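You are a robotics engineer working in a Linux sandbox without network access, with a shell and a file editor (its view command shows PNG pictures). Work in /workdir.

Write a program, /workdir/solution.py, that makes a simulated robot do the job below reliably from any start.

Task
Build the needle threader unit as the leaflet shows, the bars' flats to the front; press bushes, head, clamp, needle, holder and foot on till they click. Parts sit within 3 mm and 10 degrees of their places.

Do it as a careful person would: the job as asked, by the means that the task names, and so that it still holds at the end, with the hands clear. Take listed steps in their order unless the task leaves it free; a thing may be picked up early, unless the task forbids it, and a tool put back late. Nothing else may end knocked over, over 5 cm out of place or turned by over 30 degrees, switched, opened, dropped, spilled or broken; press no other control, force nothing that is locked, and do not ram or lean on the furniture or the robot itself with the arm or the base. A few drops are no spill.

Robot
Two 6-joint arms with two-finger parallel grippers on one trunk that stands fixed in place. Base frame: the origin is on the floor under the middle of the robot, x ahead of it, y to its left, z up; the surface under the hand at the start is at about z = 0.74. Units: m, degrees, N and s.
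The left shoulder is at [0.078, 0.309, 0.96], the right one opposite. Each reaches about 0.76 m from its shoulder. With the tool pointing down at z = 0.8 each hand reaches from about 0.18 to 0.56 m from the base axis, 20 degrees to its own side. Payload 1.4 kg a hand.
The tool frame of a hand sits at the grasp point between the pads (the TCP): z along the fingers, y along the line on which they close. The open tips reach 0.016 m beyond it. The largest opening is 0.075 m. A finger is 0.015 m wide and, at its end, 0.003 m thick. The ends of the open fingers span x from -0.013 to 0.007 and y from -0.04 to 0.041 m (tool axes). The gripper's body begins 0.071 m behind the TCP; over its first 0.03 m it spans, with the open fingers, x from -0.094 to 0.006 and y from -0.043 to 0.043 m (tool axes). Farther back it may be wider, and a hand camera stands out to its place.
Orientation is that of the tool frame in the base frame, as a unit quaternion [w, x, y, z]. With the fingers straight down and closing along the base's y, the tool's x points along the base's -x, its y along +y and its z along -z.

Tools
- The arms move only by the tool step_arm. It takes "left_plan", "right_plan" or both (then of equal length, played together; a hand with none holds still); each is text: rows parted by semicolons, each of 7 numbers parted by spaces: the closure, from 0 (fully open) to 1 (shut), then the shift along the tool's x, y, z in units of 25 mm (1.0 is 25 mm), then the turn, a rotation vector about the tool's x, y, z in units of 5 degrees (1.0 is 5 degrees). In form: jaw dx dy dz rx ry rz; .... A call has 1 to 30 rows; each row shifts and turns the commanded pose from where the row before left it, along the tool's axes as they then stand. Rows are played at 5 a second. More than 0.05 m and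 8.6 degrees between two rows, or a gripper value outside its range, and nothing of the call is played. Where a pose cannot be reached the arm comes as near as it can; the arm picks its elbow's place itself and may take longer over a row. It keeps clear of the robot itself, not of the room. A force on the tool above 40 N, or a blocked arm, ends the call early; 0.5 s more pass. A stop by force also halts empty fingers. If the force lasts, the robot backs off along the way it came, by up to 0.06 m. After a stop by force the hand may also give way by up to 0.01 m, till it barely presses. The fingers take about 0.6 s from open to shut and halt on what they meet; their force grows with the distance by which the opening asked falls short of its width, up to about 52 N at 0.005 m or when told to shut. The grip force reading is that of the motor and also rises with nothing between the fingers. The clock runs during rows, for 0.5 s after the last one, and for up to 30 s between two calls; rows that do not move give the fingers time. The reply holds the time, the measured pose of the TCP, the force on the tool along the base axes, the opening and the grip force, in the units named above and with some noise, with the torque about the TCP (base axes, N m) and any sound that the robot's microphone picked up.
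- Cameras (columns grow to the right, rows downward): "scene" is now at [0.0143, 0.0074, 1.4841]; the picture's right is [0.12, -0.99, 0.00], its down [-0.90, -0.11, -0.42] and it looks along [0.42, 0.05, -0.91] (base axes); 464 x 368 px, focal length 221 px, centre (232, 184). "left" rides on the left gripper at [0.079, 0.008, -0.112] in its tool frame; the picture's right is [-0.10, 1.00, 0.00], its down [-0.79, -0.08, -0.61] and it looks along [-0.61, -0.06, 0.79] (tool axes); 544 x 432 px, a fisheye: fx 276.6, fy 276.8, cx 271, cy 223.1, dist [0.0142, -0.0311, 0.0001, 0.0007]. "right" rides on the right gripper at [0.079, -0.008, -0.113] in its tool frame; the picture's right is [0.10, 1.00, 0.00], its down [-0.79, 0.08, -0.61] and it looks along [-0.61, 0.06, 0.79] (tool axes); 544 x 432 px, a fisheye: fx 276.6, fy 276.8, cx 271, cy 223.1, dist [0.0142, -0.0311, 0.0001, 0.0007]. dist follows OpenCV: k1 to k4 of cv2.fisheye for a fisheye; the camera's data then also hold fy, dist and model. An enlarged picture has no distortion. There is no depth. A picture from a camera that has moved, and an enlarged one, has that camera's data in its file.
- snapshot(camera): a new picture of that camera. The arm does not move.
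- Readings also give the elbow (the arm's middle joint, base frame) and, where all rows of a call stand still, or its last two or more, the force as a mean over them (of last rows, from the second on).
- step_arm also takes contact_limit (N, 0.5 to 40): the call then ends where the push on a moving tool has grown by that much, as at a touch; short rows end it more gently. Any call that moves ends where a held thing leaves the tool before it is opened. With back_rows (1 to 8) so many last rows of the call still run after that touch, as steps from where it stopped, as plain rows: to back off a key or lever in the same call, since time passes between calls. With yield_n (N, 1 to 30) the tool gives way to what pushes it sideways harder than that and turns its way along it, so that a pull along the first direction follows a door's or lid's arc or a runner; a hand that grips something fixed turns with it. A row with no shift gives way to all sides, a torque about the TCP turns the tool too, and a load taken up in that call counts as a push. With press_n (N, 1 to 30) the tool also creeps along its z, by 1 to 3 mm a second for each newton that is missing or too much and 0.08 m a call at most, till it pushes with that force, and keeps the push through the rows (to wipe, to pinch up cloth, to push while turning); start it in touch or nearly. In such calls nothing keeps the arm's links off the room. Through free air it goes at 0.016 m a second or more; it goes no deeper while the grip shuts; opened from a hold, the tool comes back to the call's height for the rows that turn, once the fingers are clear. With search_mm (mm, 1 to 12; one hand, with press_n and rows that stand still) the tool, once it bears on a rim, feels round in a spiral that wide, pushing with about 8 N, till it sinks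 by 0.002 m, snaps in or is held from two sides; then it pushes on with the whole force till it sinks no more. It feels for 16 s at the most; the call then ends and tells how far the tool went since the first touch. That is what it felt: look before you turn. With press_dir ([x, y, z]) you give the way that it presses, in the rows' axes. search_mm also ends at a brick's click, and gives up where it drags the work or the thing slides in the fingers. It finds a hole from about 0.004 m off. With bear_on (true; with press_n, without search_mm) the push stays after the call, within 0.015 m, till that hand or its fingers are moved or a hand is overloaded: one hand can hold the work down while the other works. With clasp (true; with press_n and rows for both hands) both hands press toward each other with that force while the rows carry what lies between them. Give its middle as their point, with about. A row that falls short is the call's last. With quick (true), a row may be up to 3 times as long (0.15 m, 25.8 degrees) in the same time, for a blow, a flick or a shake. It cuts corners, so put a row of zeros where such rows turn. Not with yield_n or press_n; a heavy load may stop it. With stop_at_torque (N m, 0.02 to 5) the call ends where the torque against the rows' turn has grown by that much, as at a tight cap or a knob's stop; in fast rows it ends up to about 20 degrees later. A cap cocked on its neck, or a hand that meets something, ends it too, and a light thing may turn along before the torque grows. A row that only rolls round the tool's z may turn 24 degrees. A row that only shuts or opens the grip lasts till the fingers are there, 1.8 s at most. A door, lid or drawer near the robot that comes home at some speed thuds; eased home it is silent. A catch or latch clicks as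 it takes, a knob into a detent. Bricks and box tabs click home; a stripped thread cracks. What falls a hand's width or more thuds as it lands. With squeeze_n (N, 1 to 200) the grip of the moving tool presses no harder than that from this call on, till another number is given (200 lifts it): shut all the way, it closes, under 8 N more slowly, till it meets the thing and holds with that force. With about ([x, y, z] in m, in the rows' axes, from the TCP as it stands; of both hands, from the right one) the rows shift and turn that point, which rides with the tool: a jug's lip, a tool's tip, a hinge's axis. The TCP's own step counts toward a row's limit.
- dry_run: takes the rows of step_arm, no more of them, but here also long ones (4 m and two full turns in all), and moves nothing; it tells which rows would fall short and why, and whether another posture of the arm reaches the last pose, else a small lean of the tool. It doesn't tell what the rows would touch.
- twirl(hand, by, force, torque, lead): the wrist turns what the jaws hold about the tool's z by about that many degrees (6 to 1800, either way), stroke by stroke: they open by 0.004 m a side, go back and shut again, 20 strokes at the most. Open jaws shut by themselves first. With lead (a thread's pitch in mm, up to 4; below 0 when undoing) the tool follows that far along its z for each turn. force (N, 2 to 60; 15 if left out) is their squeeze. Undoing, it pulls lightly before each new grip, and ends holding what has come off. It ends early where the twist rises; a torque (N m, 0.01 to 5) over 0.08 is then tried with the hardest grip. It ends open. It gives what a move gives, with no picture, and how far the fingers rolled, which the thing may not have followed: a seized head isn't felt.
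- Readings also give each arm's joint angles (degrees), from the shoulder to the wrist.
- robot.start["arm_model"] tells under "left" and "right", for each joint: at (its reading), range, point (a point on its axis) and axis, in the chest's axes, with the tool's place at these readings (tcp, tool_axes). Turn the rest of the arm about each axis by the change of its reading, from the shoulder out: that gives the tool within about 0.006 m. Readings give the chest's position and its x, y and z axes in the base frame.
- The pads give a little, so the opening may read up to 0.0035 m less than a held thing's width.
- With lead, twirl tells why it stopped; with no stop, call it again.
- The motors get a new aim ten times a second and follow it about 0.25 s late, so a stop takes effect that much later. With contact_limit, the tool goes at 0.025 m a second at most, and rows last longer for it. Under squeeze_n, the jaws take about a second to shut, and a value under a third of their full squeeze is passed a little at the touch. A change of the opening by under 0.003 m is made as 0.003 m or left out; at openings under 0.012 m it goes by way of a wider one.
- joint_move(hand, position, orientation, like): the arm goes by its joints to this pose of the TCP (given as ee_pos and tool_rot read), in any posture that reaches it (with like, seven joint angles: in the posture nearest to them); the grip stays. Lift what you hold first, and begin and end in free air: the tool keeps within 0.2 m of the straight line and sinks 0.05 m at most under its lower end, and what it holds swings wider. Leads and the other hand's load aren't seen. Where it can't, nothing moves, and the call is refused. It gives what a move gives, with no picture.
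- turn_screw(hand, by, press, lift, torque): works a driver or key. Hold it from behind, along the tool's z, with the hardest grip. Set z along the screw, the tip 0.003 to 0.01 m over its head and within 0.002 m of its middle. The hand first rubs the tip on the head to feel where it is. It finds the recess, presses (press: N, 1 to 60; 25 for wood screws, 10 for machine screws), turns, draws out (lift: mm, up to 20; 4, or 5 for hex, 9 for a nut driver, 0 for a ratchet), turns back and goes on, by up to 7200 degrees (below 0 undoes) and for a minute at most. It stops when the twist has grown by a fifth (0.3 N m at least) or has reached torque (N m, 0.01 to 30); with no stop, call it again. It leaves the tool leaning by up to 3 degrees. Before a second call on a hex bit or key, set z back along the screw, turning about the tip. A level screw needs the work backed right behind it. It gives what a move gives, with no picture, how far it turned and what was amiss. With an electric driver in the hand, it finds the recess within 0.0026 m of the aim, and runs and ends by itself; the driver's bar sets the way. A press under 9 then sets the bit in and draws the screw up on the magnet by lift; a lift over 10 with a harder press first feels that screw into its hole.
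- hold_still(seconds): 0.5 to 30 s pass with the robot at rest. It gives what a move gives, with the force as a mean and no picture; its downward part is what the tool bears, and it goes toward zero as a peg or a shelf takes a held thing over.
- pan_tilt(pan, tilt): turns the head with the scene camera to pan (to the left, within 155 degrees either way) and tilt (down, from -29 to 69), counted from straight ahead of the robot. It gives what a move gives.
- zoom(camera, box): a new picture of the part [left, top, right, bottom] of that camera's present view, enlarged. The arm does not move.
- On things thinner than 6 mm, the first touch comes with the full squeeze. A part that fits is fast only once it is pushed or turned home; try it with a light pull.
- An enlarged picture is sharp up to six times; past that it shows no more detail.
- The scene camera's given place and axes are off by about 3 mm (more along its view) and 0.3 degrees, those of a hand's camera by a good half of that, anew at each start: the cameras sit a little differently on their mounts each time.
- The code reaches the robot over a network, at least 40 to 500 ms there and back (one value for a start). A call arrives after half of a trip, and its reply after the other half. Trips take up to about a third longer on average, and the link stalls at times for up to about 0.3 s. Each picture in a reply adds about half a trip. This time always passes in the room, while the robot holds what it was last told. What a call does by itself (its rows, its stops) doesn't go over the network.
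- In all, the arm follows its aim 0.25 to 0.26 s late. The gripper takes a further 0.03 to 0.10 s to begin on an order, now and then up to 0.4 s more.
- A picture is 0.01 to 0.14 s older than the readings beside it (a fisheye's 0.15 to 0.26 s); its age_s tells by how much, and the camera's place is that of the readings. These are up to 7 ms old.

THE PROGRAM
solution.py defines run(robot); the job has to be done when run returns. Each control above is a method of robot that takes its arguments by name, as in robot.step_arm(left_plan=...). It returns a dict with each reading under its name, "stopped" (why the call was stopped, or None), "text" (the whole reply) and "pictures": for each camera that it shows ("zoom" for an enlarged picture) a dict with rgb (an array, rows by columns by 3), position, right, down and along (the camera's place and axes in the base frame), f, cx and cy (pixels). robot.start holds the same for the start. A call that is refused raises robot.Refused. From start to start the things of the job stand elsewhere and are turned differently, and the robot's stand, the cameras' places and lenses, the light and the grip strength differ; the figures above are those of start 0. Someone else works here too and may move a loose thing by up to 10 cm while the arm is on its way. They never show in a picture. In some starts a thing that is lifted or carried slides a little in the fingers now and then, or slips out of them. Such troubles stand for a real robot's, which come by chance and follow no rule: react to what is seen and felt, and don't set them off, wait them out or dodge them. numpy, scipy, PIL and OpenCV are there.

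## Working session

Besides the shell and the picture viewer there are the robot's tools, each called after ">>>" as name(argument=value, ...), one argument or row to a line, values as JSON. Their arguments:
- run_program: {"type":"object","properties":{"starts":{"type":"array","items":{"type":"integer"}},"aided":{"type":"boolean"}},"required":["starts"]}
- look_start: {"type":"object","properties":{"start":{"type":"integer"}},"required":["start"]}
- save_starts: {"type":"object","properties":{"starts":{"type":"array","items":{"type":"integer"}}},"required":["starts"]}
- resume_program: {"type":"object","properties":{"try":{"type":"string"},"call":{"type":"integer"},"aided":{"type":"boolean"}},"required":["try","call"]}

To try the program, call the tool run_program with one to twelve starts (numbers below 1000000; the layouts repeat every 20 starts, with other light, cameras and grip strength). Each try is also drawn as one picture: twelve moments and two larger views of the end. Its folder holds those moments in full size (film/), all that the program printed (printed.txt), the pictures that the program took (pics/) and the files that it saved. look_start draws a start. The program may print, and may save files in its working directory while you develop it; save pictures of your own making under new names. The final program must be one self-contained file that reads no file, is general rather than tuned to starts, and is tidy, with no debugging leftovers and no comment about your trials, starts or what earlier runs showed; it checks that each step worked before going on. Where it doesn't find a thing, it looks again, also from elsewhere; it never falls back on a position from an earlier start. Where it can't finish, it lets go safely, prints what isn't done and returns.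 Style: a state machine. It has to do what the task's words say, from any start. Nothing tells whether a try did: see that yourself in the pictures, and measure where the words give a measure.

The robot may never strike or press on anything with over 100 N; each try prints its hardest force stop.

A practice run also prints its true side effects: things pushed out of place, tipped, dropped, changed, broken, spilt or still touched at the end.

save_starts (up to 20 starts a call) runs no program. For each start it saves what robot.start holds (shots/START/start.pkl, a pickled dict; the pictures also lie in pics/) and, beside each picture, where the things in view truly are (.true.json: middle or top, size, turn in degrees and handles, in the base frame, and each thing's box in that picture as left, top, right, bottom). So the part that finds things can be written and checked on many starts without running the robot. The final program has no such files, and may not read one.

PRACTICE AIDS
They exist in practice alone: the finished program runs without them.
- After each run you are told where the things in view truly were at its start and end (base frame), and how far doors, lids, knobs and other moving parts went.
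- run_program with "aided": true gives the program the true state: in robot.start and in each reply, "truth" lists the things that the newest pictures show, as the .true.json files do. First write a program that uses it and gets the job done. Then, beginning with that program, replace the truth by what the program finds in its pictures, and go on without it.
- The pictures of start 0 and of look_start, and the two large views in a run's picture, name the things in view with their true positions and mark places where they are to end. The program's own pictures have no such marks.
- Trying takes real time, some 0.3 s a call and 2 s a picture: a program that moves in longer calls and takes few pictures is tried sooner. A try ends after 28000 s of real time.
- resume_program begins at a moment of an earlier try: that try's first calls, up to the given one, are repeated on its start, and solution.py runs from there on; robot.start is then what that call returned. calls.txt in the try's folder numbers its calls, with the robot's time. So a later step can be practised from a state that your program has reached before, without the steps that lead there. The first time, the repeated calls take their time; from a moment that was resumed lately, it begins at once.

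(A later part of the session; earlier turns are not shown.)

```bash
cd /workdir; cat src/s8_job.py
```

```text
# ---------------------------------------------------------------- the job

HOVER = 4.5     # how far over its gate a part is lined up
TRIES = 12      # plans and searches for one part
MISSES = 5      # attempts at a seat with one grip
TROUBLES = 25   # interrupted states in all


class Job:
    """The state machine. Each state is a method that gives the next one."""

    def __init__(self, robot):
        self.robot, self.bench = robot, Bench(robot)
        self.hands = [Hand(robot, 'left'), Hand(robot, 'right')]
        self.hand = self.part = self.pick = self.place = self.grip = self.hold = None
        self.tries = self.misses = self.releases = self.troubles = self.width = 0
        self.vacant, self.silent = [], []

    def run(self, state=None):
        state = state or self.survey
        while state:
            try:
                state = state()
            except (Interrupted, self.robot.Refused) as trouble:
                print(f'{state.__name__} was cut short: {trouble}')
                self.troubles += 1
                state = self.report if self.troubles > TROUBLES else state if state in (self.survey, self.finish) else self.recover

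    # seeing

    def held(self, hand):
        return next((part for part in self.bench.parts if part.parent is hand.tool), None)

    def holding(self):
        """Whether the fingers' gap still suits the part; on the needle they may read as shut."""
        return self.hand.gap > self.width / 2 - 0.4

    def observe(self, hand, box, free, but):
        """Fits the hand's pose, and those of the free parts, to a new picture; gives None where the bench does not bear the fit out."""
        view = hand.view(box)
        hand.tool.cov = hand.errors.predict(hand.q)
        bodies = [body for body in self.bench.things(but) if view.takes_in(body)] or [self.bench.board]
        rods = [body for body in self.bench.rods if body.done and body in bodies]
        for body in rods:
            body.local, body.cov = body.seat, spread([0.2, 0.2, 0.05], [0.35, 0.35, 2])
        fit = Fit([view], bodies, bodies + hand.screens + [self.bench.plate], [hand.tool, *free])
        fit.solve(rods)
        support, count = fit.support([body for body in bodies if body is not self.part and body.weight > 0.2])
        if support < 0.28 and count > 150:
            for body, prior in zip(fit.free, fit.priors):
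                body.local = prior
            return None
        hand.errors.correct(hand.q, hand.tool.local, fit.cov[:6, :6])
        for k, part in enumerate(free, 1):
            part.cov = fit.cov[6 * k:6 * k + 6, 6 * k:6 * k + 6]
        return fit

    def look(self, hand, places=None, size=130, free=(), but=None):
        """Corrects the poses by a picture: a whole one, or one enlarged round some places."""
        for _ in range(3):
            if fit := self.observe(hand, None if places is None else hand.lens.box_round(places, size), free, but):
                return fit
            hand.errors.doubt()
            if places is not None:
                self.observe(hand, None, (), but)
        raise Interrupted('the pictures do not show the bench where it should be')

    def see_part(self):
        """Looks at the part that is to be picked up; tells whether it is there."""
        part, loose = self.part, self.part.parent is None
        if loose:
            part.cov = part.cov + lying_spread(part.local, 0.5, 2)
        fit = self.look(self.hand, carry(part.world(), part.grip), 160, [part] if loose else [])
        if loose and tilt(part.local) < 15:
            part.local = upright(part.local)
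        return fit.support([part])[0] > part.proof * (1.5 if loose else 1)

    def landmark(self):
        """A place beside the held part's goal that is rich in edges."""
        return carry(self.bench.frame.world(), (0, 5, 96)) if self.place.fitting else self.spot()

    def see_held(self, whole=False):
        """Looks at the held part and its goal, and notices if it has slid in the fingers; gives how well it shows."""
        hand, part = self.hand, self.part
        part.local, part.cov = self.hold
        fit = self.look(hand, None if whole else [part.world()[:3, 3] + 8 * UP, self.landmark()], free=[part])
        steady, (support, count) = part.local, fit.support([part])
        part.local, part.cov = self.hold[0], self.hold[1] + sliding_spread(part.local)
        other = Fit(fit.views, [part], fit.obstacles, [part])
        other.solve()
        slid = other.support([part])[0]
        if slid > support + 0.1 + 6 / (count + 1):
            self.hold = part.local, other.cov + spread(0.3, 0.6)
            return slid
        part.local = steady
        return support

    def viewpoints(self, hand):
        x, y, _ = self.bench.board.local[:3, 3]
        return [pose((min(x - 70, 380), y + across * hand.side, BOARD_HEIGHT + height), tool_axes(yaw * hand.side, 15))
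                for across, height, yaw in ((110, 240, -20), (170, 200, 10))]

    def sweep(self):
        """Yields sets of pictures of the bench, each with what screens them: from the head first, then from the hands."""
        yield self.bench.overview([]), []
        for hand in self.hands:
            for goal in self.viewpoints(hand):
                self.go(hand, goal)
                whole = self.look(hand).views[0]
                yield [hand.view(whole.box_round(place, 220)) for place in self.bench.patches() if whole.contains(whole.project(place))], hand.screens
            self.park(hand)

    def unvisited(self, T):
        return all(np.linalg.norm(T[:3, 3] - place) > 10 for place in self.vacant)

    # moving

    def go(self, hand, goal, opening=None):
        """Moves the hand round the things to the goal; the fingers take a new opening at the end that has more room for that."""
        held = self.held(hand)
        spaces = [Space(self.bench.obstacles(held), tight) for tight in (False, True)]
        if opening:
            here, there = (min(spaces[1].room(hand, T, gap, 8) for gap in np.linspace(hand.gap, opening, 5)) for T in (hand.tool.local, goal))
            if here >= there:
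                opening = hand.open_to(opening)
        path = next(filter(None, (space.route(hand, goal, hand.gap, held) for space in spaces)), None)
        if path is None:
            raise Interrupted('there is no free way')
        hand.travel(path)
        if opening:
            hand.open_to(opening)

    def park(self, hand):
        if np.abs(hand.q - hand.rest).max() > 10 * DEG:
            self.go(hand, hand.errors.true_pose(hand.rest))

    def spot(self, height=0.0):
        """Where the part's origin is when it is so high over its goal."""
        return self.bench.seat_place(self.part, height) if self.place.fitting else self.place.place[:3, 3] + height * UP

    def target(self, height):
        """The tool's pose that holds the part so high over its goal."""
        return pose(self.spot(height), (self.place.tool @ inverse(self.grip))[:3, :3]) @ inverse(self.part.local)

    def depth(self):
        """How far the part is over its goal."""
        return self.part.world()[2, 3] - self.spot()[2]

    def stations_below(self):
        """Those of the two stations at or over which the part is."""
        return [station for station in (self.pick, self.place) if np.linalg.norm((self.part.world() - station.place)[:2, 3]) < 12]

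    def coax(self, height):
        """Lowers the part by the shoulder alone, and stirs it where it bears on a rim; tells whether it got below that height."""
        hand, base = self.hand, self.hand.q
        rate = -hand.miss(hand.tool.local, self.part.local[:3, 3])[1][2, 1]
        turns = hand.lead(np.ones(6), base)[1] + np.array([-0.5, *(self.depth() - height + np.array([0, 2.5, 5]))]) / rate
        for first, last in zip(turns, turns[1:]):
            if self.depth() > height:
                hand.play([base + np.eye(6)[1] * angle for angle in np.linspace(first, last, 4)])
        for radius in (0.5, 1.2, 2):
            if self.depth() > height:
                hand.wiggle(radius)
        return self.depth() <= height

    # states: finding the next part

    def survey(self):
        """Finds the board, and tunes each hand to it."""
        for hand in self.hands:
            hand.jump(hand.rest)
        if not self.bench.find_board():
            return self.report
        for hand in self.hands:
            hand.calibrate()
            for goal in self.viewpoints(hand):
                self.go(hand, goal)
                self.look(hand)
            self.park(hand)
        return self.choose

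    def choose(self):
        self.part = next((part for part in self.bench.parts if not part.done), None)
        self.tries, self.releases, self.vacant, self.hand = 0, 0, [], None
        for hand in self.hands:
            hand.clicks = 0
        return self.finish if self.part is None else self.plan if self.part.known else self.search

    def search(self):
        """Takes the part to be on its stand, unless that was seen empty; else looks the bench over for it."""
        part, board = self.part, self.bench.board
        self.tries += 1
        if self.tries > TRIES:
            return self.finish
        if part.home and self.unvisited(board.local @ pose(part.home)):
            part.put(board, pose(part.home))
            return self.plan
        twins = [other for other in self.bench.parts if other.shape is part.shape and not other.done]
        for twin in twins:
            twin.parent, twin.known = None, False
        for hand in self.hands:
            self.park(hand)
        for views, screens in self.sweep():
            for twin, place in zip(twins, filter(self.unvisited, self.bench.scan(part, views, screens))):
                twin.put(None, place)
            if part.known:
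                return self.plan
        self.tries, self.vacant = self.tries + 3, []
        return self.search

    def plan(self):
        part = self.part
        self.tries += 1
        if self.tries > TRIES:
            return self.finish
        stations = plan_move(self.bench, self.hands, part)
        if stations is None:
            return self.miss_part
        self.pick, self.place = stations
        if part.parent is self.bench.named[part.onto]:
            self.pick = self.place
            part.local = part.local if part.yaws else pose(part.local[:3, 3])
        self.hand, self.misses = self.pick.hand, 0
        return self.approach

    def miss_part(self):
        """The part is not to be had where it was taken to be."""
        self.vacant.append(self.part.world()[:3, 3])
        return self.search

    # states: picking it up

    def approach(self):
        hand, part = self.hand, self.part
        self.park(self.hands[hand is self.hands[0]])
        hand.jump(hand.q)
        self.go(hand, self.pick.backed(part.world() @ self.pick.grip), self.pick.opening)
        self.look(hand, but=part if part.parent is None else None)
        return self.identify if part.parent is None else self.grasp if self.see_part() else self.miss_part

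    def identify(self):
        """A close look at a loose part, which may be gone, or lie otherwise than it seemed from afar."""
        part, planned = self.part, self.part.local
        middle = carry(planned, sum(part.shape.bounds) / 2)
        view = self.look(self.hand, middle, 180, but=part).views[0]
        if self.bench.match(part, view, middle, 14, self.hand.screens) < 1.5 * part.proof:
            part.put(None, planned)
            return self.miss_part
        found = part.local
        if not part.yaws and found[:3, 2] @ planned[:3, 2] > 0.9:
            found = pose(found[:3, 3], turn(np.cross(planned[:3, 2], found[:3, 2])) @ planned[:3, :3])
        part.put(None, found)
        if not self.see_part():
            return self.miss_part
        change = step_between(planned, part.local) / np.repeat([2, 8 * DEG], 3)
        return self.grasp if np.abs(change).max() < 1 + self.tries / 4 else self.plan

    def grasp(self):
        hand, part, pick = self.hand, self.part, self.pick
        point, near = carry(inverse(pick.grip), part.grip), pick.backed(part.world() @ pick.grip, 14)
        hand.slide(near)
        hand.settle(near, point, 2 * np.eye(3), 4)
        hand.slide(part.world() @ pick.grip, 3)
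        for attempt in range(3):
            off = hand.settle(part.world() @ pick.grip, point, pick.slack() * (1 if attempt else 1.4), 2.5 if part.yaws else 8)
            if attempt and off < 2:
                break
            if not self.see_part():
                raise Interrupted(f'the {part.name} is not between the fingers')
        hand.grip(part.squeeze)
        if not pick.fits(hand.gap):
            raise Interrupted(f'the fingers closed to {hand.gap:.1f} mm')
        if part.parent is None:
            part.cov = part.cov + lying_spread(part.local, 0.7, 2)
        self.look(hand, carry(part.world(), part.grip), 160, [part])
        part.attach(hand.tool, part.cov + spread(0.2, 0.5))
        self.grip, self.hold, self.width = pick.grip, (part.local, part.cov), hand.gap
        return self.insert if pick is self.place and self.releases % 3 else self.lift

    def lift(self):
        """Raises the part clear of its stand or its seat."""
        rise = max([8] + [station.place[2, 3] + station.rise + 3 - self.part.world()[2, 3] for station in self.stations_below()])
        self.hand.slide(raised(self.hand.tool.local, rise), 4, free=False)
        return self.carry

    # states: fitting it, or setting it down

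    def carry(self):
        hand = self.hand
        self.go(hand, self.target(self.place.gate + 14))
        shown = max(self.see_held(whole=True), self.see_held())
        return self.align if self.holding() and (hand.gap > 0.2 or shown > 0.1) else self.search

    def align(self):
        """Brings the part to a few mm short of the gate, on the arc along which the shoulder alone will lower it."""
        hand, part = self.hand, self.part
        for attempt in range(4):
            goal, point = self.target(self.place.gate), part.local[:3, 3]
            way = unit(hand.miss(goal, point)[1][:3, 1])
            goal = pose(-HOVER * way) @ goal
            if attempt == 0:
                hand.slide(pose(-way) @ goal, 3)
            if hand.settle(goal, point, 0.5 * np.eye(3) + 1.6 * np.outer(way, way), 2.5 if part.yaws else 30) < 2 and attempt:
                break
            self.see_held()
        return self.engage

    def pressed(self):
        return self.place.fitting and self.part.press

    def engage(self):
        if self.coax(self.place.gate - 2.5):
            return self.insert
        return self.press if self.pressed() and self.depth() < self.place.gate - 1.2 else self.back_off

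    def insert(self):
        while self.depth() > 0.8:
            before = self.depth()
            self.hand.slide(self.target(max(before - 15, -1)), 3, free=False)
            if before - self.depth() < min(4, before / 3):
                if self.depth() < 3.5:
                    break
                if not self.coax(self.depth() - 2):
                    return self.press if self.pressed() else self.back_off
        return self.press if self.pressed() else self.release

    def press(self):
        """Pushes straight down, harder by steps. The click often comes only as the fingers open."""
        hand, part = self.hand, self.part
        base, push = hand.q, part.press + min(2 * (self.misses + self.releases), 4)
        try:
            for share in (0.25, 0.5, 0.7, 0.85, 1):
                if hand.clicks <= 0:
                    hand.play([base + hand.pushing(part.local[:3, 3], share * push)] * 3)
            hand.play([(hand.aim + hand.q) / 2, hand.q, hand.q])
        except Interrupted as stop:
            print(f'the push on the {part.name} ended: {stop}')
        if hand.clicks <= 0:
            self.see_held()
        return self.release if hand.clicks > 0 or self.depth() < min(3, part.gate - 2) else self.back_off

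    def back_off(self):
        """Starts the fitting afresh; after too many misses the part goes back, to be gripped anew."""
        self.misses += 1
        if self.misses == MISSES:
            self.part.failures += [self.pick.tool, self.place.tool]
            self.pick, self.place = self.place, self.pick
        return self.lift if self.misses < 2 * MISSES else self.release

    def release(self):
        hand, part = self.hand, self.part
        hand.open_to(self.place.opening)
        if self.place.fitting:
            self.releases += 1
            part.put(None, pose(self.spot(), upright(part.world())[:3, :3]))
            part.attach(self.bench.named[part.onto], spread([0.3, 0.3, 2], [1, 1, 3]))
        else:
            part.put(None, settled(part, part.world()))
        hand.slide(self.place.backed(hand.tool.local))
        return self.check if self.place.fitting else self.search if part.home and self.misses >= MISSES else self.plan

    def check(self):
        """A push fit has to have clicked, and any other part to be seen at its seat."""
        hand, part = self.hand, self.part
        seated, top = part.local, carry(part.world(), (0, 0, part.shape.bounds[1][2]))
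        for height in (0, 0, part.gate / 2):
            part.local, part.cov = stepped(seated, np.r_[height * UP, 0, 0, 0]), spread([0.3, 0.3, 2 + height / 1.5], [1, 1, 3])
            seen = self.look(hand, [top + height * UP, self.landmark()], 130, [part]).support([part])[0] > part.proof
            if seen:
                break
        offset = step_between(seated, part.local)
        down = seen and offset[2] < (5 if part.faint else 2.5)
        if part.press and hand.clicks <= 0 and down and self.releases > 4:
            self.silent.append(part.name)
        elif not (hand.clicks > 0 if part.press else down):
            return self.plan if seen else self.search
        part.local, part.done, part.weight = stepped(seated, offset * [0, 0, 0, 0, 0, 1]), True, 0.15 if part.faint else 1
        if hand.clicks < 0:
            self.bench.push_fit_under(part).done = False
        return self.choose

    # states: troubles and the end

    def recover(self):
        """Works out from the fingers where an interrupted step has left the part."""
        hand, part = self.hand, self.part
        if hand is None:
            return self.search
        hand.wait(0.5)
        if part.parent is hand.tool:
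            if self.holding():
                return self.back_off
            if self.place in self.stations_below() and self.depth() < self.place.gate:
                return self.release
            part.parent, part.known = None, False
        part.failures.append(self.pick.tool)
        for station in {self.pick, self.place}:
            if np.linalg.norm((hand.tool.local - station.tool)[:3, 3]) < 30:
                hand.open_to(station.opening)
                hand.slide(station.backed(hand.tool.local))
        return self.plan if part.known else self.search

    def finish(self):
        for hand in self.hands:
            self.park(hand)
        return self.report

    def report(self):
        missing = [part.name for part in self.bench.parts if not part.done]
        if self.silent:
            print('In place, but not heard to click: ' + ', '.join(self.silent))
        print('Not done: ' + ', '.join(missing) if missing else 'All parts are fitted.')


def sliding_spread(held):
    """The covariance, in its own axes, of a part that may slide and swivel between the pads; held is its pose in the tool's axes."""
    back = held[:3, :3].T
    shift = np.block([[back, back @ np.cross(np.eye(3), held[:3, 3] - [0, 0, 10]).T], [np.zeros((3, 3)), back]])
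    return shift @ spread([2, 0.1, 2], [0.3, 4, 0.3]) @ shift.T


def run(robot):
    Job(robot).run()
```

```bash
cd /workdir; cat src/s6_bench.py src/s7_plan.py
```

```text
# ---------------------------------------------------------------- the bench: where things are, and finding them

def resting_poses(part):
    """The poses in which the part can lie on a level surface at height zero."""
    hulls = [ConvexHull(solid.points) for solid in part.shape.solids if solid.planes is not None or isinstance(solid, Wire)]
    centre = np.average([h.points.mean(0) for h in hulls], axis=0, weights=[h.volume for h in hulls])
    points = part.shape.points - centre
    poses = []
    for down in ConvexHull(points).equations[:, :3]:
        axes = levelling(-down)
        rocked = unit(np.c_[circle(0, 0, 0.12, 16), -np.ones(16)]) @ axes
        stable = (points @ rocked.T).max(0).min() > (points @ down).max() - 0.005
        if stable and all(abs(down[2] + T[2, 2]) > 0.2 if part.yaws is None else -down @ T[2, :3] < 0.9 for T in poses):
            poses.append(pose(-axes @ centre * [1, 1, 0] - UP * (part.shape.points @ axes[2]).min(), axes))
    return poses


def settled(part, T):
    """The pose in which the part comes to rest when it is let go at T, touching a level surface."""
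    up = min((rest[2, :3] for rest in resting_poses(part)), key=lambda up: abs(tilt(T) - np.arccos(up[2].clip(-1, 1)) / DEG) if part.yaws is None else -up @ T[2, :3])
    if part.yaws is None:
        up = np.r_[unit(T[2, :2]) * np.linalg.norm(up[:2]), up[2]]
    rest = pose(T[:3, 3], levelling(T[:3, :3] @ up) @ T[:3, :3])
    return raised(rest, carry(T, part.shape.points)[:, 2].min() - carry(rest, part.shape.points)[:, 2].min())


def levelling(direction):
    """The least turn that makes this direction point up."""
    axis = np.cross(direction, UP)
    return turn((unit(axis) if np.linalg.norm(axis) > 1e-6 else np.eye(3)[1]) * np.arccos(np.clip(direction[2], -1, 1)))


def upright(T):
    """The pose with its lean taken out."""
    return pose(T[:3, 3], levelling(T[:3, 2]) @ T[:3, :3])


def tilt(T):
    """The angle, in degrees, between the pose's z and the vertical."""
    return np.arccos(np.clip(T[2, 2], -1, 1)) / DEG


class Bench:
    """The board with its stands, the frame and the parts."""

    def __init__(self, robot):
        self.robot = robot
        shapes = make_shapes()
        self.board = Body('board', np.eye(4), None, shapes['mat'], weight=0.3)
        self.stands, self.frame, self.room = (Body(name, np.eye(4), self.board, shapes[name]) for name in ('stands', 'frame', 'room'))
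        self.plate = Body('plate', np.eye(4), None, Shape(box(-120, 163, -420, 420, 835, 869)))
        self.parts = make_parts()
        for part in self.parts:
            part.shape = shapes['bush' if 'bush' in part.name else part.name.replace(' ', '_')]
            if part.home:
                part.put(self.board, pose(part.home))
        self.named = {body.name: body for body in self.parts + [self.frame]}
        self.frame.seat = np.eye(4)
        self.rods = [self.named[name] for name in ('presser bar', 'needle bar', 'shaft')]

    def things(self, but=None):
        return [self.board, self.stands, self.frame] + [part for part in self.parts if part.known and part is not but]

    def obstacles(self, but=None):
        return self.things(but)[1:] + [self.room, self.plate]

    def seat_place(self, part, height=0.0):
        """Where the part's origin is when it is so high over its seat, as its carrier now stands."""
        carrier = self.named[part.onto]
        return carry(carrier.world() @ inverse(carrier.seat), part.seat[:3, 3] + height * UP)

    def push_fit_under(self, part):
        """The fitted push fit that the work on this part is likeliest to pull out."""
        return min((other for other in self.parts if other.press and other.done), key=lambda other: np.linalg.norm((other.seat - part.seat)[:2, 3]))

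    def floors(self, place, radius=0):
        """The heights, of the board and of the table, that are to be found within the radius of a place."""
        x, y, _ = carry(inverse(self.board.local), place)
        outside = max(abs(x + 25) - 150, abs(y) - 310)
        return [self.board.local[2, 3] + height for height, there in ((0.2, outside < radius), (TABLE, outside >= -radius)) if there]

    # the head's camera

    def view(self, camera=None, box=None):
        if box is None:
            picture = self.robot.snapshot(camera='scene')['pictures']['scene']
        else:
            picture = self.robot.zoom(camera='scene', box=box)['pictures']['zoom']
        return View(picture, camera or Body('head', camera_pose(picture)))

    def face(self, place):
        self.robot.pan_tilt(pan=np.arctan2(place[1], place[0]) / DEG, tilt=min(np.arctan2(730, np.hypot(*place[:2])) / DEG, 68))

    def close_up(self, whole, place, width):
        return self.view(whole.camera, whole.box_round(place, width, 0.79))

    def guess_board(self, view):
        """A rough pose of the board from the green patch that is most like it."""
        red, green, blue = cv2.GaussianBlur(view.image, (0, 0), 1).transpose(2, 0, 1)
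        guesses = []
        for limit in np.linspace(-0.04, 0.1, 8):
            count, labels, stats, _ = cv2.connectedComponentsWithStats(((green - red > limit * (green + red)) & (green > 1.1 * blue)).astype(np.uint8))
            for k in np.flatnonzero(stats[1:, cv2.CC_STAT_AREA] > 1500) + 1:
                points = view.on_level(np.argwhere(labels == k)[:, ::-1] + 0.5, BOARD_HEIGHT)[:, :2].astype(np.float32)
                yaw = ((cv2.minAreaRect(points)[2] + 45) % 90 - 45) * DEG
                (near, right), (far, left) = np.percentile(points @ about(2, yaw)[:2, :2], [0.2, 99.8], axis=0)
                misfit = abs(left - right - 606) + max(far - near - 290, 0.3 * (290 - far + near))
                guesses.append((misfit, pose(about(2, yaw) @ [far - 118, (left + right) / 2, BOARD_HEIGHT], about(2, yaw))))
        return min(guesses, key=lambda guess: guess[0], default=(np.inf, None))

    def find_board(self):
        for pan, tilt in ((0, 60), (25, 58), (-25, 58), (0, 45)):
            self.robot.pan_tilt(pan=pan, tilt=tilt)
            whole = self.view()
            misfit, guess = self.guess_board(whole)
            if misfit < 80:
                self.board.local, self.board.cov = guess, spread([12, 12, 2], [0.2, 0.2, 2])
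                fit = Fit([self.close_up(whole, guess[:3, 3], 170)], self.things(), self.things() + [self.plate], [self.board])
                fit.search([8, 4, 2])
                fit.refine([2, 1.5, 1, 1])
                if fit.support([self.stands, self.frame])[0] > 0.2:
                    self.board.local = upright(self.board.local)
                    return True
        return False

    # loose parts

    def strangers(self, view, others):
        """Pixels at which something lies that the model does not explain, the most marked first."""
        scale = view.focal[0] / np.linalg.norm(view.on_level(view.size / 2, BOARD_HEIGHT) - view.world()[:3, 3])
        smooth = cv2.GaussianBlur(view.rgb, (0, 0), 0.8)
        change = np.log(smooth + 15.0) - np.log(cv2.medianBlur(smooth, 2 * int(23 * scale) + 1) + 15.0)
        light = change.mean(2)
        mask = (np.maximum(np.abs(light) / 0.3, np.linalg.norm(change - light[..., None], axis=2) / 0.16) > 1).astype(np.uint8)
        for body in others + self.things()[1:] + [self.plate]:
            for solid in body.shape.solids:
                outline = cv2.convexHull(view.project(carry(body.world(), solid.points)).clip(-3000, 3000).astype(np.int32))
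                cv2.polylines(cv2.fillConvexPoly(mask, outline, 0), [outline], True, 0, 4)
        for solid in self.board.shape.solids[0], self.room.shape.solids[1]:
            for ring in solid.points.reshape(2, -1, 3):
                cv2.polylines(mask, [view.project(carry(self.board.local, ring)).astype(np.int32)], True, 0, 5)
        _, _, stats, centres = cv2.connectedComponentsWithStats(cv2.morphologyEx(mask, cv2.MORPH_CLOSE, np.ones((5, 5), np.uint8)))
        areas = stats[1:, cv2.CC_STAT_AREA] / scale ** 2
        return [centres[k + 1] + 0.5 for k in np.argsort(-areas) if 14 < areas[k] < 1800]

    def match(self, part, view, place, radius, others):
        """Lays the part, within radius of the place, in the resting pose that fits the picture best; gives how well."""
        around = others + [body for body in self.things(part) if body is self.board or body.shape.reaches(body.world(), place, 110)]
        part.parent, part.cov = None, spread(1.5, 6)
        grid = np.mgrid[-1:1:17j, -1:1:17j, 0:1].reshape(3, -1).T * radius
        width = max(round(np.ptp(view.project(place + grid[:2]), axis=0).max()), 2)
        trials = []
        for rest, floor in product(resting_poses(part), self.floors(place, radius + 4)):
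            for yaw in range(0, 1 if part.yaws is None and abs(rest[2, 2]) > 0.99 else 360, 15):
                part.local = pose((*place[:2], floor), about(2, yaw * DEG)) @ rest
                found = view.samples([part], [part] + around)
                if len(found['owner']) > 8:
                    pixels, normals, _ = view.linearise(found['points'], found['along'], [], [])
                    shifts = view.project(place + grid) - view.project(place)
                    u, v = np.clip(pixels + shifts[:, None], 0, view.size - 1).astype(int).transpose(2, 0, 1)
                    scores = view.closeness(width)[View.bins(normals), v, u] @ found['weight'] / (found['weight'].sum() + 10)
                    trials.append((scores.max(), pose(grid[scores.argmax()]) @ part.local))
        results = [(0, part.local)]
        for _, part.local in sorted(trials, key=lambda trial: -trial[0])[:6]:
            part.cov = lying_spread(part.local, radius / 8, 6)
            fit = Fit([view], [part], [part] + around, [part])
            fit.refine([width, width / 2 + 0.5, 1.5, 1])
            fit.resample()
            share, count = fit.support([part])
            results.append((share * count / (count + 15), part.local))
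        quality, part.local = max(results, key=lambda result: result[0])
        return quality

    def patches(self):
        """Places round which enlarged pictures cover the board and the table near it."""
        return carry(self.board.local, [(x, y, 0) for x in (-110, 100) for y in (-235, 0, 235)])

    def overview(self, others):
        """Pictures of all patches from the head."""
        self.face(self.board.local[:3, 3])
        whole = self.view()
        whole.camera.cov = spread(6, 0.4)
        views = [self.close_up(whole, place, 110) for place in self.patches()]
        fit = Fit(views, self.things(), self.things() + others + [self.plate], [whole.camera])
        fit.search([10, 6, 3])
        fit.refine([2, 1.5, 1, 1])
        return views

    def scan(self, part, views, others):
        """The poses at which the pictures may show the loose part, the likeliest first."""
        finds = []
        for view in views:
            for pixel in self.strangers(view, others)[:12]:
                place = view.on_level(pixel, self.floors(view.on_level(pixel, BOARD_HEIGHT + 7))[0] + 7)
                x, y, _ = carry(inverse(self.board.local), place)
                if -290 < x < 210 and abs(y) < 420 and view.contains(pixel, 12) and ('bush' not in part.name or bronze(view, pixel)):
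                    finds.append((self.match(part, view, place, 8, others) + 0.08 * (tilt(part.local) < 10), part.local))
        places = [place for quality, place in sorted(finds, key=lambda find: -find[0]) if quality > 0.25]
        return [place for k, place in enumerate(places) if all(np.linalg.norm(place[:3, 3] - better[:3, 3]) > 22 for better in places[:k])]


def lying_spread(T, shift, degrees):
    """The covariance, in its own axes, of a pose that is only free to slide and swivel on a level surface."""
    back = block_diag(T[:3, :3].T, T[:3, :3].T)
    return back @ spread([shift, shift, 0.3], [1.5, 1.5, degrees]) @ back.T


def bronze(view, pixel):
    red, green, blue = cv2.getRectSubPix(view.image, (15, 15), tuple(pixel)).transpose(2, 0, 1)
    return np.mean((red > 1.12 * green) & (green > 1.45 * blue)) > 0.25


# ---------------------------------------------------------------- planning grips and routes

LANDING_LEANS = range(-32, 46, 4)
LYING = 12      # the cost of leaving a part lying

def grip_pose(part, yaw, lean):
    """The tool's pose, in the part's axes, for a grip from that direction."""
    axes = tool_axes(yaw, lean)
    place = part.grip - axes @ [5.4 - 4.2 * max(0, 1 - lean / 30), 0, 15.5]
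    place[2] = part.grip[2] - min(axes[2] @ [x, 0, 15.5] for x in (-3.6, 6.2))
    return pose(place, axes)


class Space:
    """The room that the things on the bench leave to a hand; where it is tight, less is spared and more grips are tried."""

    def __init__(self, bodies, tight=False):
        self.bodies, self.tight = bodies, tight
        self.frames = [inverse(body.world()) for body in self.bodies]
        self.yaws = range(-180, 180, 4 if tight else 15)

    def clear(self, place, radius):
        return all(body.shape.distance(carry(back, [place]), radius) >= radius for body, back in zip(self.bodies, self.frames) if body.name != 'room')

    def room(self, hand, T, opening, limit, held=None):
        """The least room round the hand at pose T; the palm is given some more than the fingers."""
        pieces = [(finger.shape, T @ pose((0, sign * opening / 2, 0)), 0) for finger, sign in zip(hand.fingers, (1, -1))]
        pieces += [(hand.tool.shape, T, -2 if self.tight else 9)] + ([(held.shape, T @ held.local, 0)] if held else [])
        return min(body.shape.gap(shape, back @ place, limit + extra) - extra
                   for shape, place, extra in pieces for body, back in zip(self.bodies, self.frames))

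    def hidden(self, eye, place):
        """The share of the surroundings of a place that is hidden from the eye."""
        points = place + np.c_[circle(0, 0, 8, 8), np.ones(8)]
        return np.any([body.shape.hides(carry(back, points), carry(back, eye)) for body, back in zip(self.bodies, self.frames)], axis=0).mean()

    def route(self, hand, goal, opening, held=None):
        """Joint angles to pass on a free way to the goal, or None."""
        ends = hand.tool.local, goal
        last = hand.errors.joints_for(goal)
        if last is None:
            return None
        rooms = [min(self.room(hand, T, opening, 25, held) - 1.5, 16) for T in ends]
        widening = [0.05, 0.05, 0] if self.tight else [0.2, 0.2, 0.04]

        def free(path):
            for start, end in zip([hand.q] + path, path):
                for q in np.linspace(start, end, int(np.abs(end - start).max() / (1.5 * DEG)) + 2)[1:]:
                    T = hand.errors.true_pose(q)
                    need = min(22, *(room + np.linalg.norm((T[:3, 3] - E[:3, 3]) * widening) for room, E in zip(rooms, ends)))
                    if self.room(hand, T, opening, need + 1, held) < need:
                        return False
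            return True

        def over(T, height, inward):
            place = T[:3, 3] + unit(np.r_[60 - T[0, 3], 300 * hand.side - T[1, 3], 0]) * inward
            for lean in (0, 12, 24, 36, -12, -24):
                via = pose((*place[:2], max(height, place[2])), turn(np.cross(unit(T[:3, 3] - [60, 300 * hand.side, 0]), UP) * lean * DEG) @ T[:3, :3])
                if hand.margin(via) > 3:
                    return [hand.errors.joints_for(via)]
            return []

        if free([last]):
            return [last]
        for height in np.arange(min(T[2, 3] for T in ends) + 35, 1150, 35):
            for inward in (0, 60):
                first, second = (over(T, height, inward) if inward or height > T[2, 3] + 10 else [] for T in ends)
                for path in (first, second, first + second):
                    if path and free(path + [last]):
                        return path + [last]
        return None


class Station:
    """A grip on a part at one end of its journey, with what speaks against it."""

    def __init__(self, hand, part, place, grip, rise, fitting=False):
        self.hand, self.part, self.place, self.grip, self.rise, self.fitting = hand, part, place, grip, rise, fitting
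        self.tool, self.gate, self.cost, self.checked = place @ grip, rise - 12, np.inf, False
        self.width = self.opening = self.way_out = self.stand_off = None
        if hand.margin(self.tool) < 0:
            return
        q, high = (hand.errors.joints_for(T) for T in (self.tool, raised(self.tool, rise)))
        margin = min(joint_margin(q), joint_margin(high))
        if margin > 3:
            strain = -(part.press + 3) * jacobian(hand.side, q)[2] / STIFFNESS * bool(fitting and part.press)
            stretch = np.exp((45 * DEG - min(q[2], high[2])) / (12 * DEG))
            if joint_margin(q + strain) > 2:
                self.cost = (4 * np.exp(-(margin - 3) / 7) + (10 if fitting else 2) * stretch + ((q[4] - np.pi / 2) / DEG / 50) ** 2 + (q[5] / DEG / 80) ** 2
                             + np.sum((strain[3:] / (12 * DEG)) ** 2) + np.linalg.norm(self.tool[:2, 3] - [60, 300 * hand.side]) / 400
                             + sum(1.5 for T in part.failures if np.abs(step_between(T, self.tool) / np.repeat([15, 7 * DEG], 3)).max() < 1))

    def fits(self, gap):
        """Whether fingers that have closed to this gap may hold the part."""
        return (self.part.width - 3.5 if tilt(self.place) < 15 else self.part.width / 2) < gap < self.width + 1.5

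    def backed(self, T, distance=None):
        return pose(self.way_out * (distance or self.stand_off)) @ T

    def slack(self):
        """The error with which the fingers may close: along them, across them and upward."""
        across = self.tool[:3, 1]
        return np.column_stack([1.2 * np.cross(across, UP), 0.7 * across, UP * (2 if self.part.lift > 20 else 0.6)])

    def find_way_out(self, space):
        """Chooses the fingers' opening and the shortest straight way that takes them clear of the part; gives its cost."""
        hand, whole = self.hand, Space(space.bodies + [Body('part', self.place, None, self.part.shape)], space.tight)
        ways = [way for angle in (0, 25, -25, 50) for way in [self.tool[:3, :3] @ about(1, -angle * DEG) @ -UP] if way[2] > 0.15]
        for play in (14, 10, 7):
            self.opening = max(self.width + play, 13)
            if space.room(hand, self.tool, self.opening + 2, 1) < 0.6:
                continue
            for self.stand_off in (35, 50, 65, 80):
                for self.way_out in ways:
                    end = self.backed(self.tool)
                    if hand.margin(end) > 3 and whole.room(hand, end, self.opening, 13) > 12 and all(
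                            space.room(hand, self.backed(self.tool, d), self.opening + 2 + min(d / 10, 3), 4) > min(0.6 + d / 15, 3)
                            for d in np.arange(4, self.stand_off, 6)):
                        return (14 - play) / 3 + self.stand_off / 60
        return np.inf

    def check(self, space):
        """Adds what the neighbours have against it: the fingers' play and the camera's view."""
        self.checked, hand = True, self.hand
        self.width = self.part.width if abs(self.grip[2, 1]) < 0.5 else np.ptp(self.part.shape.points @ self.grip[:3, 1])
        heights = np.r_[np.arange(0, self.rise, 6), self.rise]
        if any(space.room(hand, raised(self.tool, h), self.width, 2) < 0.6 + min(h / 10, 1) for h in heights):
            self.cost = np.inf
        else:
            self.cost += self.find_way_out(space) + 4 * sum(space.hidden(carry(T, hand.mount[:3, 3]), carry(T @ inverse(self.grip), self.part.grip))
                                                            for T in (raised(self.tool, self.rise), self.tool))


def cheapest(pairs, space):
    """Yields the possible pairs of stations, given as (extra cost, pick, place), the best first."""
    while pairs := [pair for pair in pairs if pair[1].cost + pair[2].cost < np.inf]:
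        best = _, pick, place = min(pairs, key=lambda pair: pair[0] + pair[1].cost + pair[2].cost)
        if pick.checked and place.checked:
            pairs.remove(best)
            yield pick, place
        else:
            (place if pick.checked else pick).check(space)


def plan_transfer(bench, hands, part, space, start):
    """The best pair of stations for taking the upright part from start to its seat, or None."""
    seat, pairs = bench.frame.world() @ part.seat, []
    for hand in hands:
        for lean in (0, 4, 8, 12, 16, 20, 25, 30, 35, 40, 45, 50):
            picks = [Station(hand, part, start, grip_pose(part, yaw, lean), part.lift) for yaw in part.yaws or space.yaws]
            places = [Station(hand, part, seat, grip_pose(part, yaw, lean), part.gate + 12, True) for yaw in part.yaws or range(-180, 180, 15)]
            combined = zip(picks, places) if part.yaws else ((a, b) for a in picks if a.cost < np.inf for b in places)
            pairs += [(((lean - 25) / 18) ** 2, a, b) for a, b in combined]
    return next(cheapest(pairs, space), None)


def loose_grips(part, start, space):
    """Grips on a part in any resting pose, in its axes, each with how far it is off the middle; the fingers close along the floor."""
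    if tilt(start) < 15:
        return [(0, grip_pose(part, yaw, lean)) for yaw in part.yaws or space.yaws for lean in (0, 10, 20, 30, 40, 50)]
    heading, floor = np.arctan2(start[1, 2], start[0, 2]) / DEG, carry(start, part.shape.points)[:, 2].min()
    grips = []
    for yaw in range(-180, 180, 15) if tilt(start) > 165 else heading + np.arange(0, 360, 90):
        for lean, ahead, above in product(range(-32, 46, 7), *([(0, 3, 6), (2, 5)] if space.tight else [(0,), (2,)])):
            axes = tool_axes(yaw, lean)
            middle = part.grip + 2.4 * UP if abs(start[:3, 2] @ axes[:, 1]) < 0.5 else sum(part.shape.bounds) / 2
            tool = pose(carry(start, middle) - axes @ [1.3, 0, 11] + np.cross(axes[:, 1], UP) * ahead, axes)
            lowest = carry(tool, [(-3.6, 0, 15.5), (6.2, 0, 15.5)])[:, 2].min()
            grips.append((ahead + above, inverse(start) @ raised(tool, max(floor + above - lowest, 0))))
    return grips


def landing_cost(grip, lean):
    """What speaks against letting go of a part with the hand leaning so: it should come to stand, or else to lie."""
    angle = tilt(tool_axes(0, lean) @ grip[:3, :3].T)
    return angle / 5 if angle < 16 else LYING + abs(angle - 78) / 8 if 45 < angle < 120 else np.inf


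def relay_picks(bench, hands, part, space, start, limit=np.inf):
    """Yields the stations for picking up a part that is to be set down again, the most promising first."""
    picks = []
    for off, grip in loose_grips(part, start, space):
        cost = min(landing_cost(grip, lean) for lean in LANDING_LEANS)
        picks += [(cost + off / 2, pick, pick) for hand in hands if cost < limit for pick in [Station(hand, part, start, grip, part.lift)]]
    return (pick for pick, _ in cheapest(picks, space))


def plan_relay(bench, hands, part, space, start):
    """The best pair of stations for setting the part down on the board, more upright or handier than it is, or None."""
    radius = 15 + np.ptp(part.shape.points[:, :2], axis=0).max() / 2
    spots = [spot for spot in carry(bench.board.local, np.mgrid[-155:101:25, -275:276:25, 0:1].reshape(3, -1).T + 0.2 * UP) if space.clear(spot + 6 * UP, radius)]
    for pick in islice(relay_picks(bench, hands, part, space, start), 6):
        hand, grip, pairs = pick.hand, pick.grip, []
        handy = np.array([330, 150 * hand.side, BOARD_HEIGHT])
        for spot in sorted(spots, key=lambda spot: np.linalg.norm(spot - handy))[:60:4]:
            bearing = np.arctan2(spot[1] - 300 * hand.side, spot[0] - 60) / DEG
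            for yaw in bearing + np.array([0, -50, 50, -95, 95]):
                for lean in sorted(LANDING_LEANS, key=lambda lean: landing_cost(grip, lean))[:4]:
                    place = pose(spot, tool_axes(yaw, lean) @ grip[:3, :3].T)
                    place = raised(place, spot[2] - carry(place, part.shape.points)[:, 2].min())
                    pairs.append((landing_cost(grip, lean) + np.linalg.norm(spot - handy) / 100, pick, Station(hand, part, place, grip, 20)))
        tried = []
        for _, place in cheapest(pairs, space):
            rest = settled(part, place.place)
            if all(np.abs(rest - other)[:3, 3].max() > 30 or rest[:3, 2] @ other[:3, 2] < 0.9 for other in tried):
                if plan_transfer(bench, hands, part, space, rest) if tilt(rest) < 15 else any(relay_picks(bench, hands, part, space, rest, LYING)):
                    return pick, place
                tried.append(rest)
            if len(tried) > 4:
                break
    return None


def plan_move(bench, hands, part):
    """The stations for the part's next move: to its seat if that can be, and with room to spare if that can be."""
    start = part.world()
    for space in Space(bench.obstacles(part)), Space(bench.obstacles(part), tight=True):
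        stations = tilt(start) < 15 and plan_transfer(bench, hands, part, space, start) or plan_relay(bench, hands, part, space, start)
        if stations:
            return stations
    return None
```

```bash
cd /workdir; cat dev/harness.py; cat dev/sl.py dev/summ.py dev/presses.py dev/ed.py
```

```text
import sys,os,traceback,copy
sys.path.insert(0,'/workdir/dev')
import ld
from ld import *
class Spy:
    def __init__(s,robot,n=0): s.r=robot; s.n=n; s.t=robot.start['time']; s.start=robot.start; s.Refused=robot.Refused; s.truth={}
    def __getattr__(s,name):
        f=getattr(s.r,name)
        def call(**k):
            s.n+=1; r=f(**k); s.t=r.get('time',s.t)
            tx=r.get('text','')
            if r.get('truth'): s.truth=r['truth']
            if 'left_ft_torque' in r: s.last=r
            extra=[l for l in tx.split('\n') if not l.startswith(('time','left_','right_','chest','head pan'))] if name in('step_arm','hold_still','joint_move') else []
            ex=' | '.join(extra).strip()
            if r.get('stopped') or any(w in tx.lower() for w in ('click','thud','sound','heard','slip','left the')): log('   !!',name,r.get('stopped'),ex[:300])
            RAW.write(f'{s.n} {name} {str(k)[-160:]}\n   {ex[:300]}\n')
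            return r
        return call
class P(pickle.Pickler):
    def persistent_id(s,o): return 'robot' if isinstance(o,Spy) else 'none' if isinstance(o,Shape) or (isinstance(o,np.ndarray) and o.size>100000) else None
class U(pickle.Unpickler):
    def persistent_load(s,i): return SPY if i=='robot' else None
    def find_class(s,m,n): return getattr(ld,n) if m=='ld' else super().find_class(m,n)
def log(*a): print(f'{SPY.n:4d} {SPY.t:6.1f}',*a,file=OUT,flush=True)
def deg(s): return np.asarray(s)/np.repeat([1,DEG],3)
NAMES={'shaft':'threader shaft','lever':'threader lever','rear bush':'bronze bush','front bush':'bronze bush','head':'threader head','clamp':'needle clamp','needle':'machine needle','holder':'foot holder','foot':'zigzag foot','frame':'head frame'}
SAID={}
def truth(job):
    T=SPY.truth; SPY.truth={}
    if isinstance(T,dict): T=[t for v in T.values() for t in (v if isinstance(v,list) else [v])]
    for p in [job.bench.frame]+job.bench.parts:
        c=[t for t in T if t['name']==NAMES.get(p.name,p.name)]
        if not c or not getattr(p,'known',True): continue
        W=p.world(); m=carry(W,(p.shape.bounds[0]+p.shape.bounds[1])/2)
        t=min(c,key=lambda t:np.linalg.norm(np.array(t['centre'])*1000-m)); e=np.array(t['centre'])*1000-m
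        if p is job.bench.frame and (SPY.n>20 or 'off' in SAID): SAID.setdefault('off',e)
        if 'off' not in SAID: return
        e=e-SAID['off']
        far=np.linalg.norm(e)>3.5 and len(c)>=1+('bush' in p.name) and np.linalg.norm(e-SAID.get(p.name,0))>2
        if far: SAID[p.name]=e
        if p is job.part or far: log('      MOVED' if far else '      true',p.name,e.round(1),'yaw %.0f/%.0f tilt %s/%.0f'%(t['yaw']+90,np.degrees(np.arctan2(W[1,0],W[0,0])),t.get('tilt'),np.degrees(np.arccos(min(W[2,2],1)))),np.array(t['centre'])*1000 if far else '')
def upgrade(job):
    b=job.bench; nb=Bench(SPY)
    fresh=Job(type('R',(),dict(start=pickle.load(open('/workdir/shots/0/start.pkl','rb')))))
    for old,new in zip([job,b]+job.hands,[fresh,nb]+fresh.hands):
        for k,v in vars(new).items(): vars(old).setdefault(k,v)
    for p,n in zip(b.parts,nb.parts):
        for k,v in vars(n).items():
            if k not in('local','parent','cov','known','done','weight') and (k not in vars(p) or k in('home','seat','onto','gate','grip','width','yaws','lift','press','shape','squeeze','proof')): setattr(p,k,v)
        if p.done and p.parent is b.frame and p.onto!='frame':
            p.attach(b.named[p.onto],p.cov); p.weight=0.15 if 'spring' in p.name else 1
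    for k in('board','stands','frame','room','plate'): getattr(b,k).shape=getattr(nb,k).shape
    for p in b.parts:
        if p.cov is None and p.parent is b.board: p.put(b.board,p.local) if p.known else None
    b.frame.seat=np.eye(4); b.rods=[b.named[r.name] for r in nb.rods]
    for h in job.hands:
        for f,sg in zip(h.fingers,(1,-1)): f.shape=finger_shape(sg)
        h.tool.shape=palm_shape(h.side); h.screens[2].shape=Shape(h.tool.shape.solids[0])
def main(robot,resume=None,stop=None,verbose=True,patch=None):
    global SPY,OUT,RAW
    OUT=open('log.txt','w'); RAW=open('raw.txt','w'); SPY=Spy(robot); os.makedirs('ov',exist_ok=True); os.makedirs('ck',exist_ok=True)
    open('cat.py','w').write(ld.SRC)
    solve=Fit.solve
    def solve2(f,loose=()):
        t0=time.time(); pre=[(b.local,b.cov) for b in f.free+list(loose)]; solve(f,loose)
        v=f.views[0]; inn=[(b.name[:9],deg(step_between(p,b.local)).round(1).tolist()[(3 if b in loose else 0):]) for b,(p,c) in zip(f.free,pre)]
        job=JOB[0]; sp=''
        if job.part is not None and job.part in f.bodies: sp='part %.2f/%d'%f.support([job.part])
        if len(f.bodies)==1: log('      alt',sp,inn[0][1]); return
        log('   fit','W' if v.dist is not None else 'Z','all %.2f/%d'%f.support(f.bodies),sp,*[f'{n} {x}' for n,x in inn])
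        truth(job)
        Image.fromarray(overlay(v,f.bodies,f.obstacles,dot=0.7)).save(f'ov/{SPY.n:04d}.jpg',quality=88)
    Fit.solve=solve2
    ose=Hand.settle
    def se(h,goal,point,*a):
        e=deg(h.miss(goal,point)[0]); n=SPY.n; r=ose(h,goal,point,*a); log('   settle',e.round(1),'%d ->'%(SPY.n-n),deg(h.miss(goal,point)[0]).round(1)); return r
    Hand.settle=se
    onu=Hand.nudge
    def nu(h,c):
        q=h.q; onu(h,c); log('      nudge',c/DEG,(h.q-q)/DEG)
    Hand.nudge=nu
    owi=Hand.wiggle
    def wi(h,r):
        d=JOB[0].depth(); T=h.tool.local; owi(h,r); log('   wiggle',r,'depth %.1f -> %.1f'%(d,JOB[0].depth()),h.tool.local[:3,3]-T[:3,3],'F',h.force)
    Hand.wiggle=wi
    osl=Hand.slide
    def sl(h,goal,*a,**k):
        d=np.linalg.norm(goal[:3,3]-h.tool.local[:3,3]); osl(h,goal,*a,**k); log('   slide %.0f'%d,'miss',deg(h.miss(goal,np.zeros(3))[0]),'F',h.force,'gap %.1f'%h.gap)
    Hand.slide=sl
    opl=Hand.play; DATA=open('plays.pkl','wb')
    def pl(h,aims,**k):
        a0,q0,t0=h.aim.copy(),h.q.copy(),SPY.t
        try:
            opl(h,aims,**k)
            if NOW[0] in('press','engage') and sys._getframe(1).f_code.co_name!='wiggle':
                j=JOB[0]; W=j.part.world(); log('     push depth %.1f'%j.depth(),'xy',(W[:3,3]-j.bench.seat_place(j.part))[:2].round(1),'tilt',(W[:2,2]/DEG).round(1),'M',np.array(SPY.last[h.name+'_ft_torque']),'F',h.force)
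        finally: pickle.dump(dict(side=h.side,a0=a0,q0=q0,aims=np.array(aims),q=h.q.copy(),t0=t0,t=SPY.t,state=NOW[0],by=sys._getframe(1).f_code.co_name,F=h.force,n=SPY.n),DATA); DATA.flush()
    Hand.play=pl
    if resume:
        job,state,n=U(open(resume,'rb')).load(); SPY.n=n; upgrade(job)
    else: job,state=Job(SPY),'survey'
    JOB[:]=[job]
    class Stop(BaseException): pass
    names=[n for n in Job.__dict__ if n in STATES]
    for nm in names:
        def wrap(nm,old):
            def f(j):
                if nm in CHECK: OUT.write(f'# real {time.time()-T0:.0f}\n'); P(open(f'ck/{SPY.n:04d}_{nm}_{(j.part.name if j.part else "").replace(" ","_")}.pkl','wb')).dump((j,nm,SPY.n))
                if stop and stop(j,nm): raise Stop()
                info=''; NOW[0]=nm
                if nm=='approach':
                    g=lambda T:(round(np.degrees(np.arctan2(-T[0,1],T[1,1]))),round(np.degrees(np.arccos(-T[2,2]))))
                    info=f'{j.hand.name} {g(j.pick.tool)} {g(j.place.tool)} at {j.part.world()[:3,3].round()}'
                elif nm in('lift','carry','align','engage','insert','press','release','back_off'):
                    W=inverse(j.bench.frame.world())@j.part.world()
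                    info=f'gap {j.hand.gap:.1f} off {W[:3,3]-j.part.seat[:3,3]} tilt {W[:2,2]/DEG} yaw {np.degrees(np.arctan2(W[1,0],W[0,0])):.1f}'
                    if nm in('lift','align'): info+=f' hold {deg(step_between(inverse(j.pick.grip),j.part.local))}'
                log(nm.upper(),j.part.name if j.part else '',info)
                try: return old(j)
                except (Interrupted,SPY.Refused) as e: log('   TROUBLE',e); raise
            f.__name__=nm
            return f
        setattr(Job,nm,wrap(nm,getattr(Job,nm)))
    if patch: patch(job)
    try: job.run(getattr(job,state))
    except Stop: log('stopped by harness')
    except Exception: log(traceback.format_exc()); print(traceback.format_exc()[-600:])
T0=time.time(); JOB=[]; NOW=['']
STATES='survey choose search plan approach grasp lift carry align engage insert press release check recover finish report identify miss_part back_off'.split()
CHECK=('choose','plan','grasp','carry','align','press','search','recover')
#!/usr/bin/env python3
# short log: sl.py run [from call] [to call] [pattern to drop]
import sys,re,glob
f=glob.glob(f'/workdir/runs/{sys.argv[1]}*/log.txt')[0]; a=int(sys.argv[2]) if len(sys.argv)>2 else 0; b=int(sys.argv[3]) if len(sys.argv)>3 else 9999
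drop=sys.argv[4] if len(sys.argv)>4 else None; n=0
for l in open(f):
    m=re.match(r' *(\d+) +[\d.]+ ',l)
    if m: n=int(m.group(1))
    if a<=n<=b and not (drop and re.search(drop,l)):
        l=re.sub(r'sig \[[^]]*\] ','',l); l=re.sub(r'\S+ joints allow[^|]*\| ','',l); l=re.sub(r' +',' ',l.replace(', ',' ').replace('[ ','[')); print(l.strip()[:210])
#!/usr/bin/env python3
# one line per part: hand, calls, nudges, states of note, true error at align and after release
import sys,re,glob
short=len(sys.argv)>2
for f in sorted(glob.glob(f'/workdir/runs/{sys.argv[1]}*/log.txt')):
    rows=[]; cur=None; state=''; real=''
    for l in open(f):
        if l.startswith('# real'): real=l.split()[-1]
        m=re.match(r' *(\d+) +[\d.]+ +(.*)',l)
        if not m:
            if 'Error' in l and cur: cur['notes'].append(l.strip()[:60])
            continue
        n,t=int(m.group(1)),m.group(2); w=t.split()[0]
        if w=='CHOOSE' or cur is None: cur=dict(n=n,name='-',hand='',nud=0,notes=[],tr='',end=n,low=1); rows.append(cur)
        cur['end']=n
        if w.isupper() and w not in('MOVED','TROUBLE','LOST'): state=w
        if w=='APPROACH':
            g=re.match(r'APPROACH (.*) (left|right) \((\S+), (\S+)\) \((\S+), (\S+)\)',t); cur['name']=g.group(1); cur['hand']+=f'{g.group(2)[0]}{g.group(3)}>{g.group(5)}/{g.group(6)} '
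        elif w=='nudge': cur['nud']+=1
        elif w in('BACK_OFF','RECOVER','MISS_PART','LOST') or w=='SEARCH' and len(rows)>2: cur['notes'].append(f'{w.lower()}@{n}')
        elif w=='TROUBLE': cur['notes'].append('T:'+t[8:50])
        elif w=='fit' and float(t.split()[3].split('/')[0])<0.3 and n>25: cur['notes'].append(f'low@{n}')
        elif w=='RELEASE': cur['rel']=cur.get('rel',0)+1; cur['notes']+=[f'rel@{n}']*(cur['rel']>1)
        elif w=='wiggle': cur['notes'].append('w')
        elif w=='!!' and 'heard' in t: cur['notes'].append('<'+t.split('heard:')[1].split('|')[0].strip()[:14]+'>')
        elif w=='!!' and 'out of reach' in t: cur['notes'].append(f'OOR@{n}')
        elif w in('true','MOVED') and state in('CARRY','ALIGN') and cur['name'] in t: cur['tr']=re.sub(r' +',' ',re.search(r'\[.*?\]',t).group(0))
    print(f.split('/')[3],'calls',rows[-1]['end'],'real',real)
    for r in rows[1:]:
        plain=[x for x in r['notes'] if x not in('w','<snap>')]
        if not short or plain or r['end']-r['n']>75: print(f"  {r['n']:4d} {r['name'][:12]:12s} {r['hand']} c{r['end']-r['n']} n{r['nud']} {'' if short else r['tr']} {' '.join(r['notes'])}"[:260])
#!/usr/bin/env python3
import sys,re,glob
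for f in sorted(glob.glob(f'/workdir/runs/{sys.argv[1]}*/log.txt')):
    print(f.split('/')[3]); cur=None; ap=''; cnt={}
    for l in open(f):
        m=re.match(r' *(\d+) +[\d.]+ +(.*)',l)
        if not m: continue
        n,t=m.groups()
        if t.startswith('APPROACH'): ap=re.sub(r' at .*','',t[9:])
        if t.startswith('PRESS'):
            cnt[ap]=cnt.get(ap,0)+1; cur=f' {n} {ap} z0 '+re.search(r'off \[ *\S+ +\S+ +([-\d.]+)',t).group(1)+':'
        elif cur and t.startswith('push'):
            cur+=' %s@%.0f'%(t.split()[2],float(re.search(r'([-\d.]+) *\]$',t).group(1)))
        elif '!!' in t:
            s=' <'+('BLOCK' if 'blocked' in t else t.split('heard:')[-1].strip()[:30])+'>'
            if cur: cur+=s
            else: print('    ',n,s)
        elif cur and t[0].isupper():
            if cnt[ap]<=int(sys.argv[2]) or '<snap' in cur: print(cur)
            cur=None
def sub(f,a,b):
    f=f if '/' in f else __import__('glob').glob(f'/workdir/src/{f}*.py')[0]
    s=open(f).read(); assert s.count(a)==1,(f,s.count(a),a); open(f,'w').write(s.replace(a,b))
```

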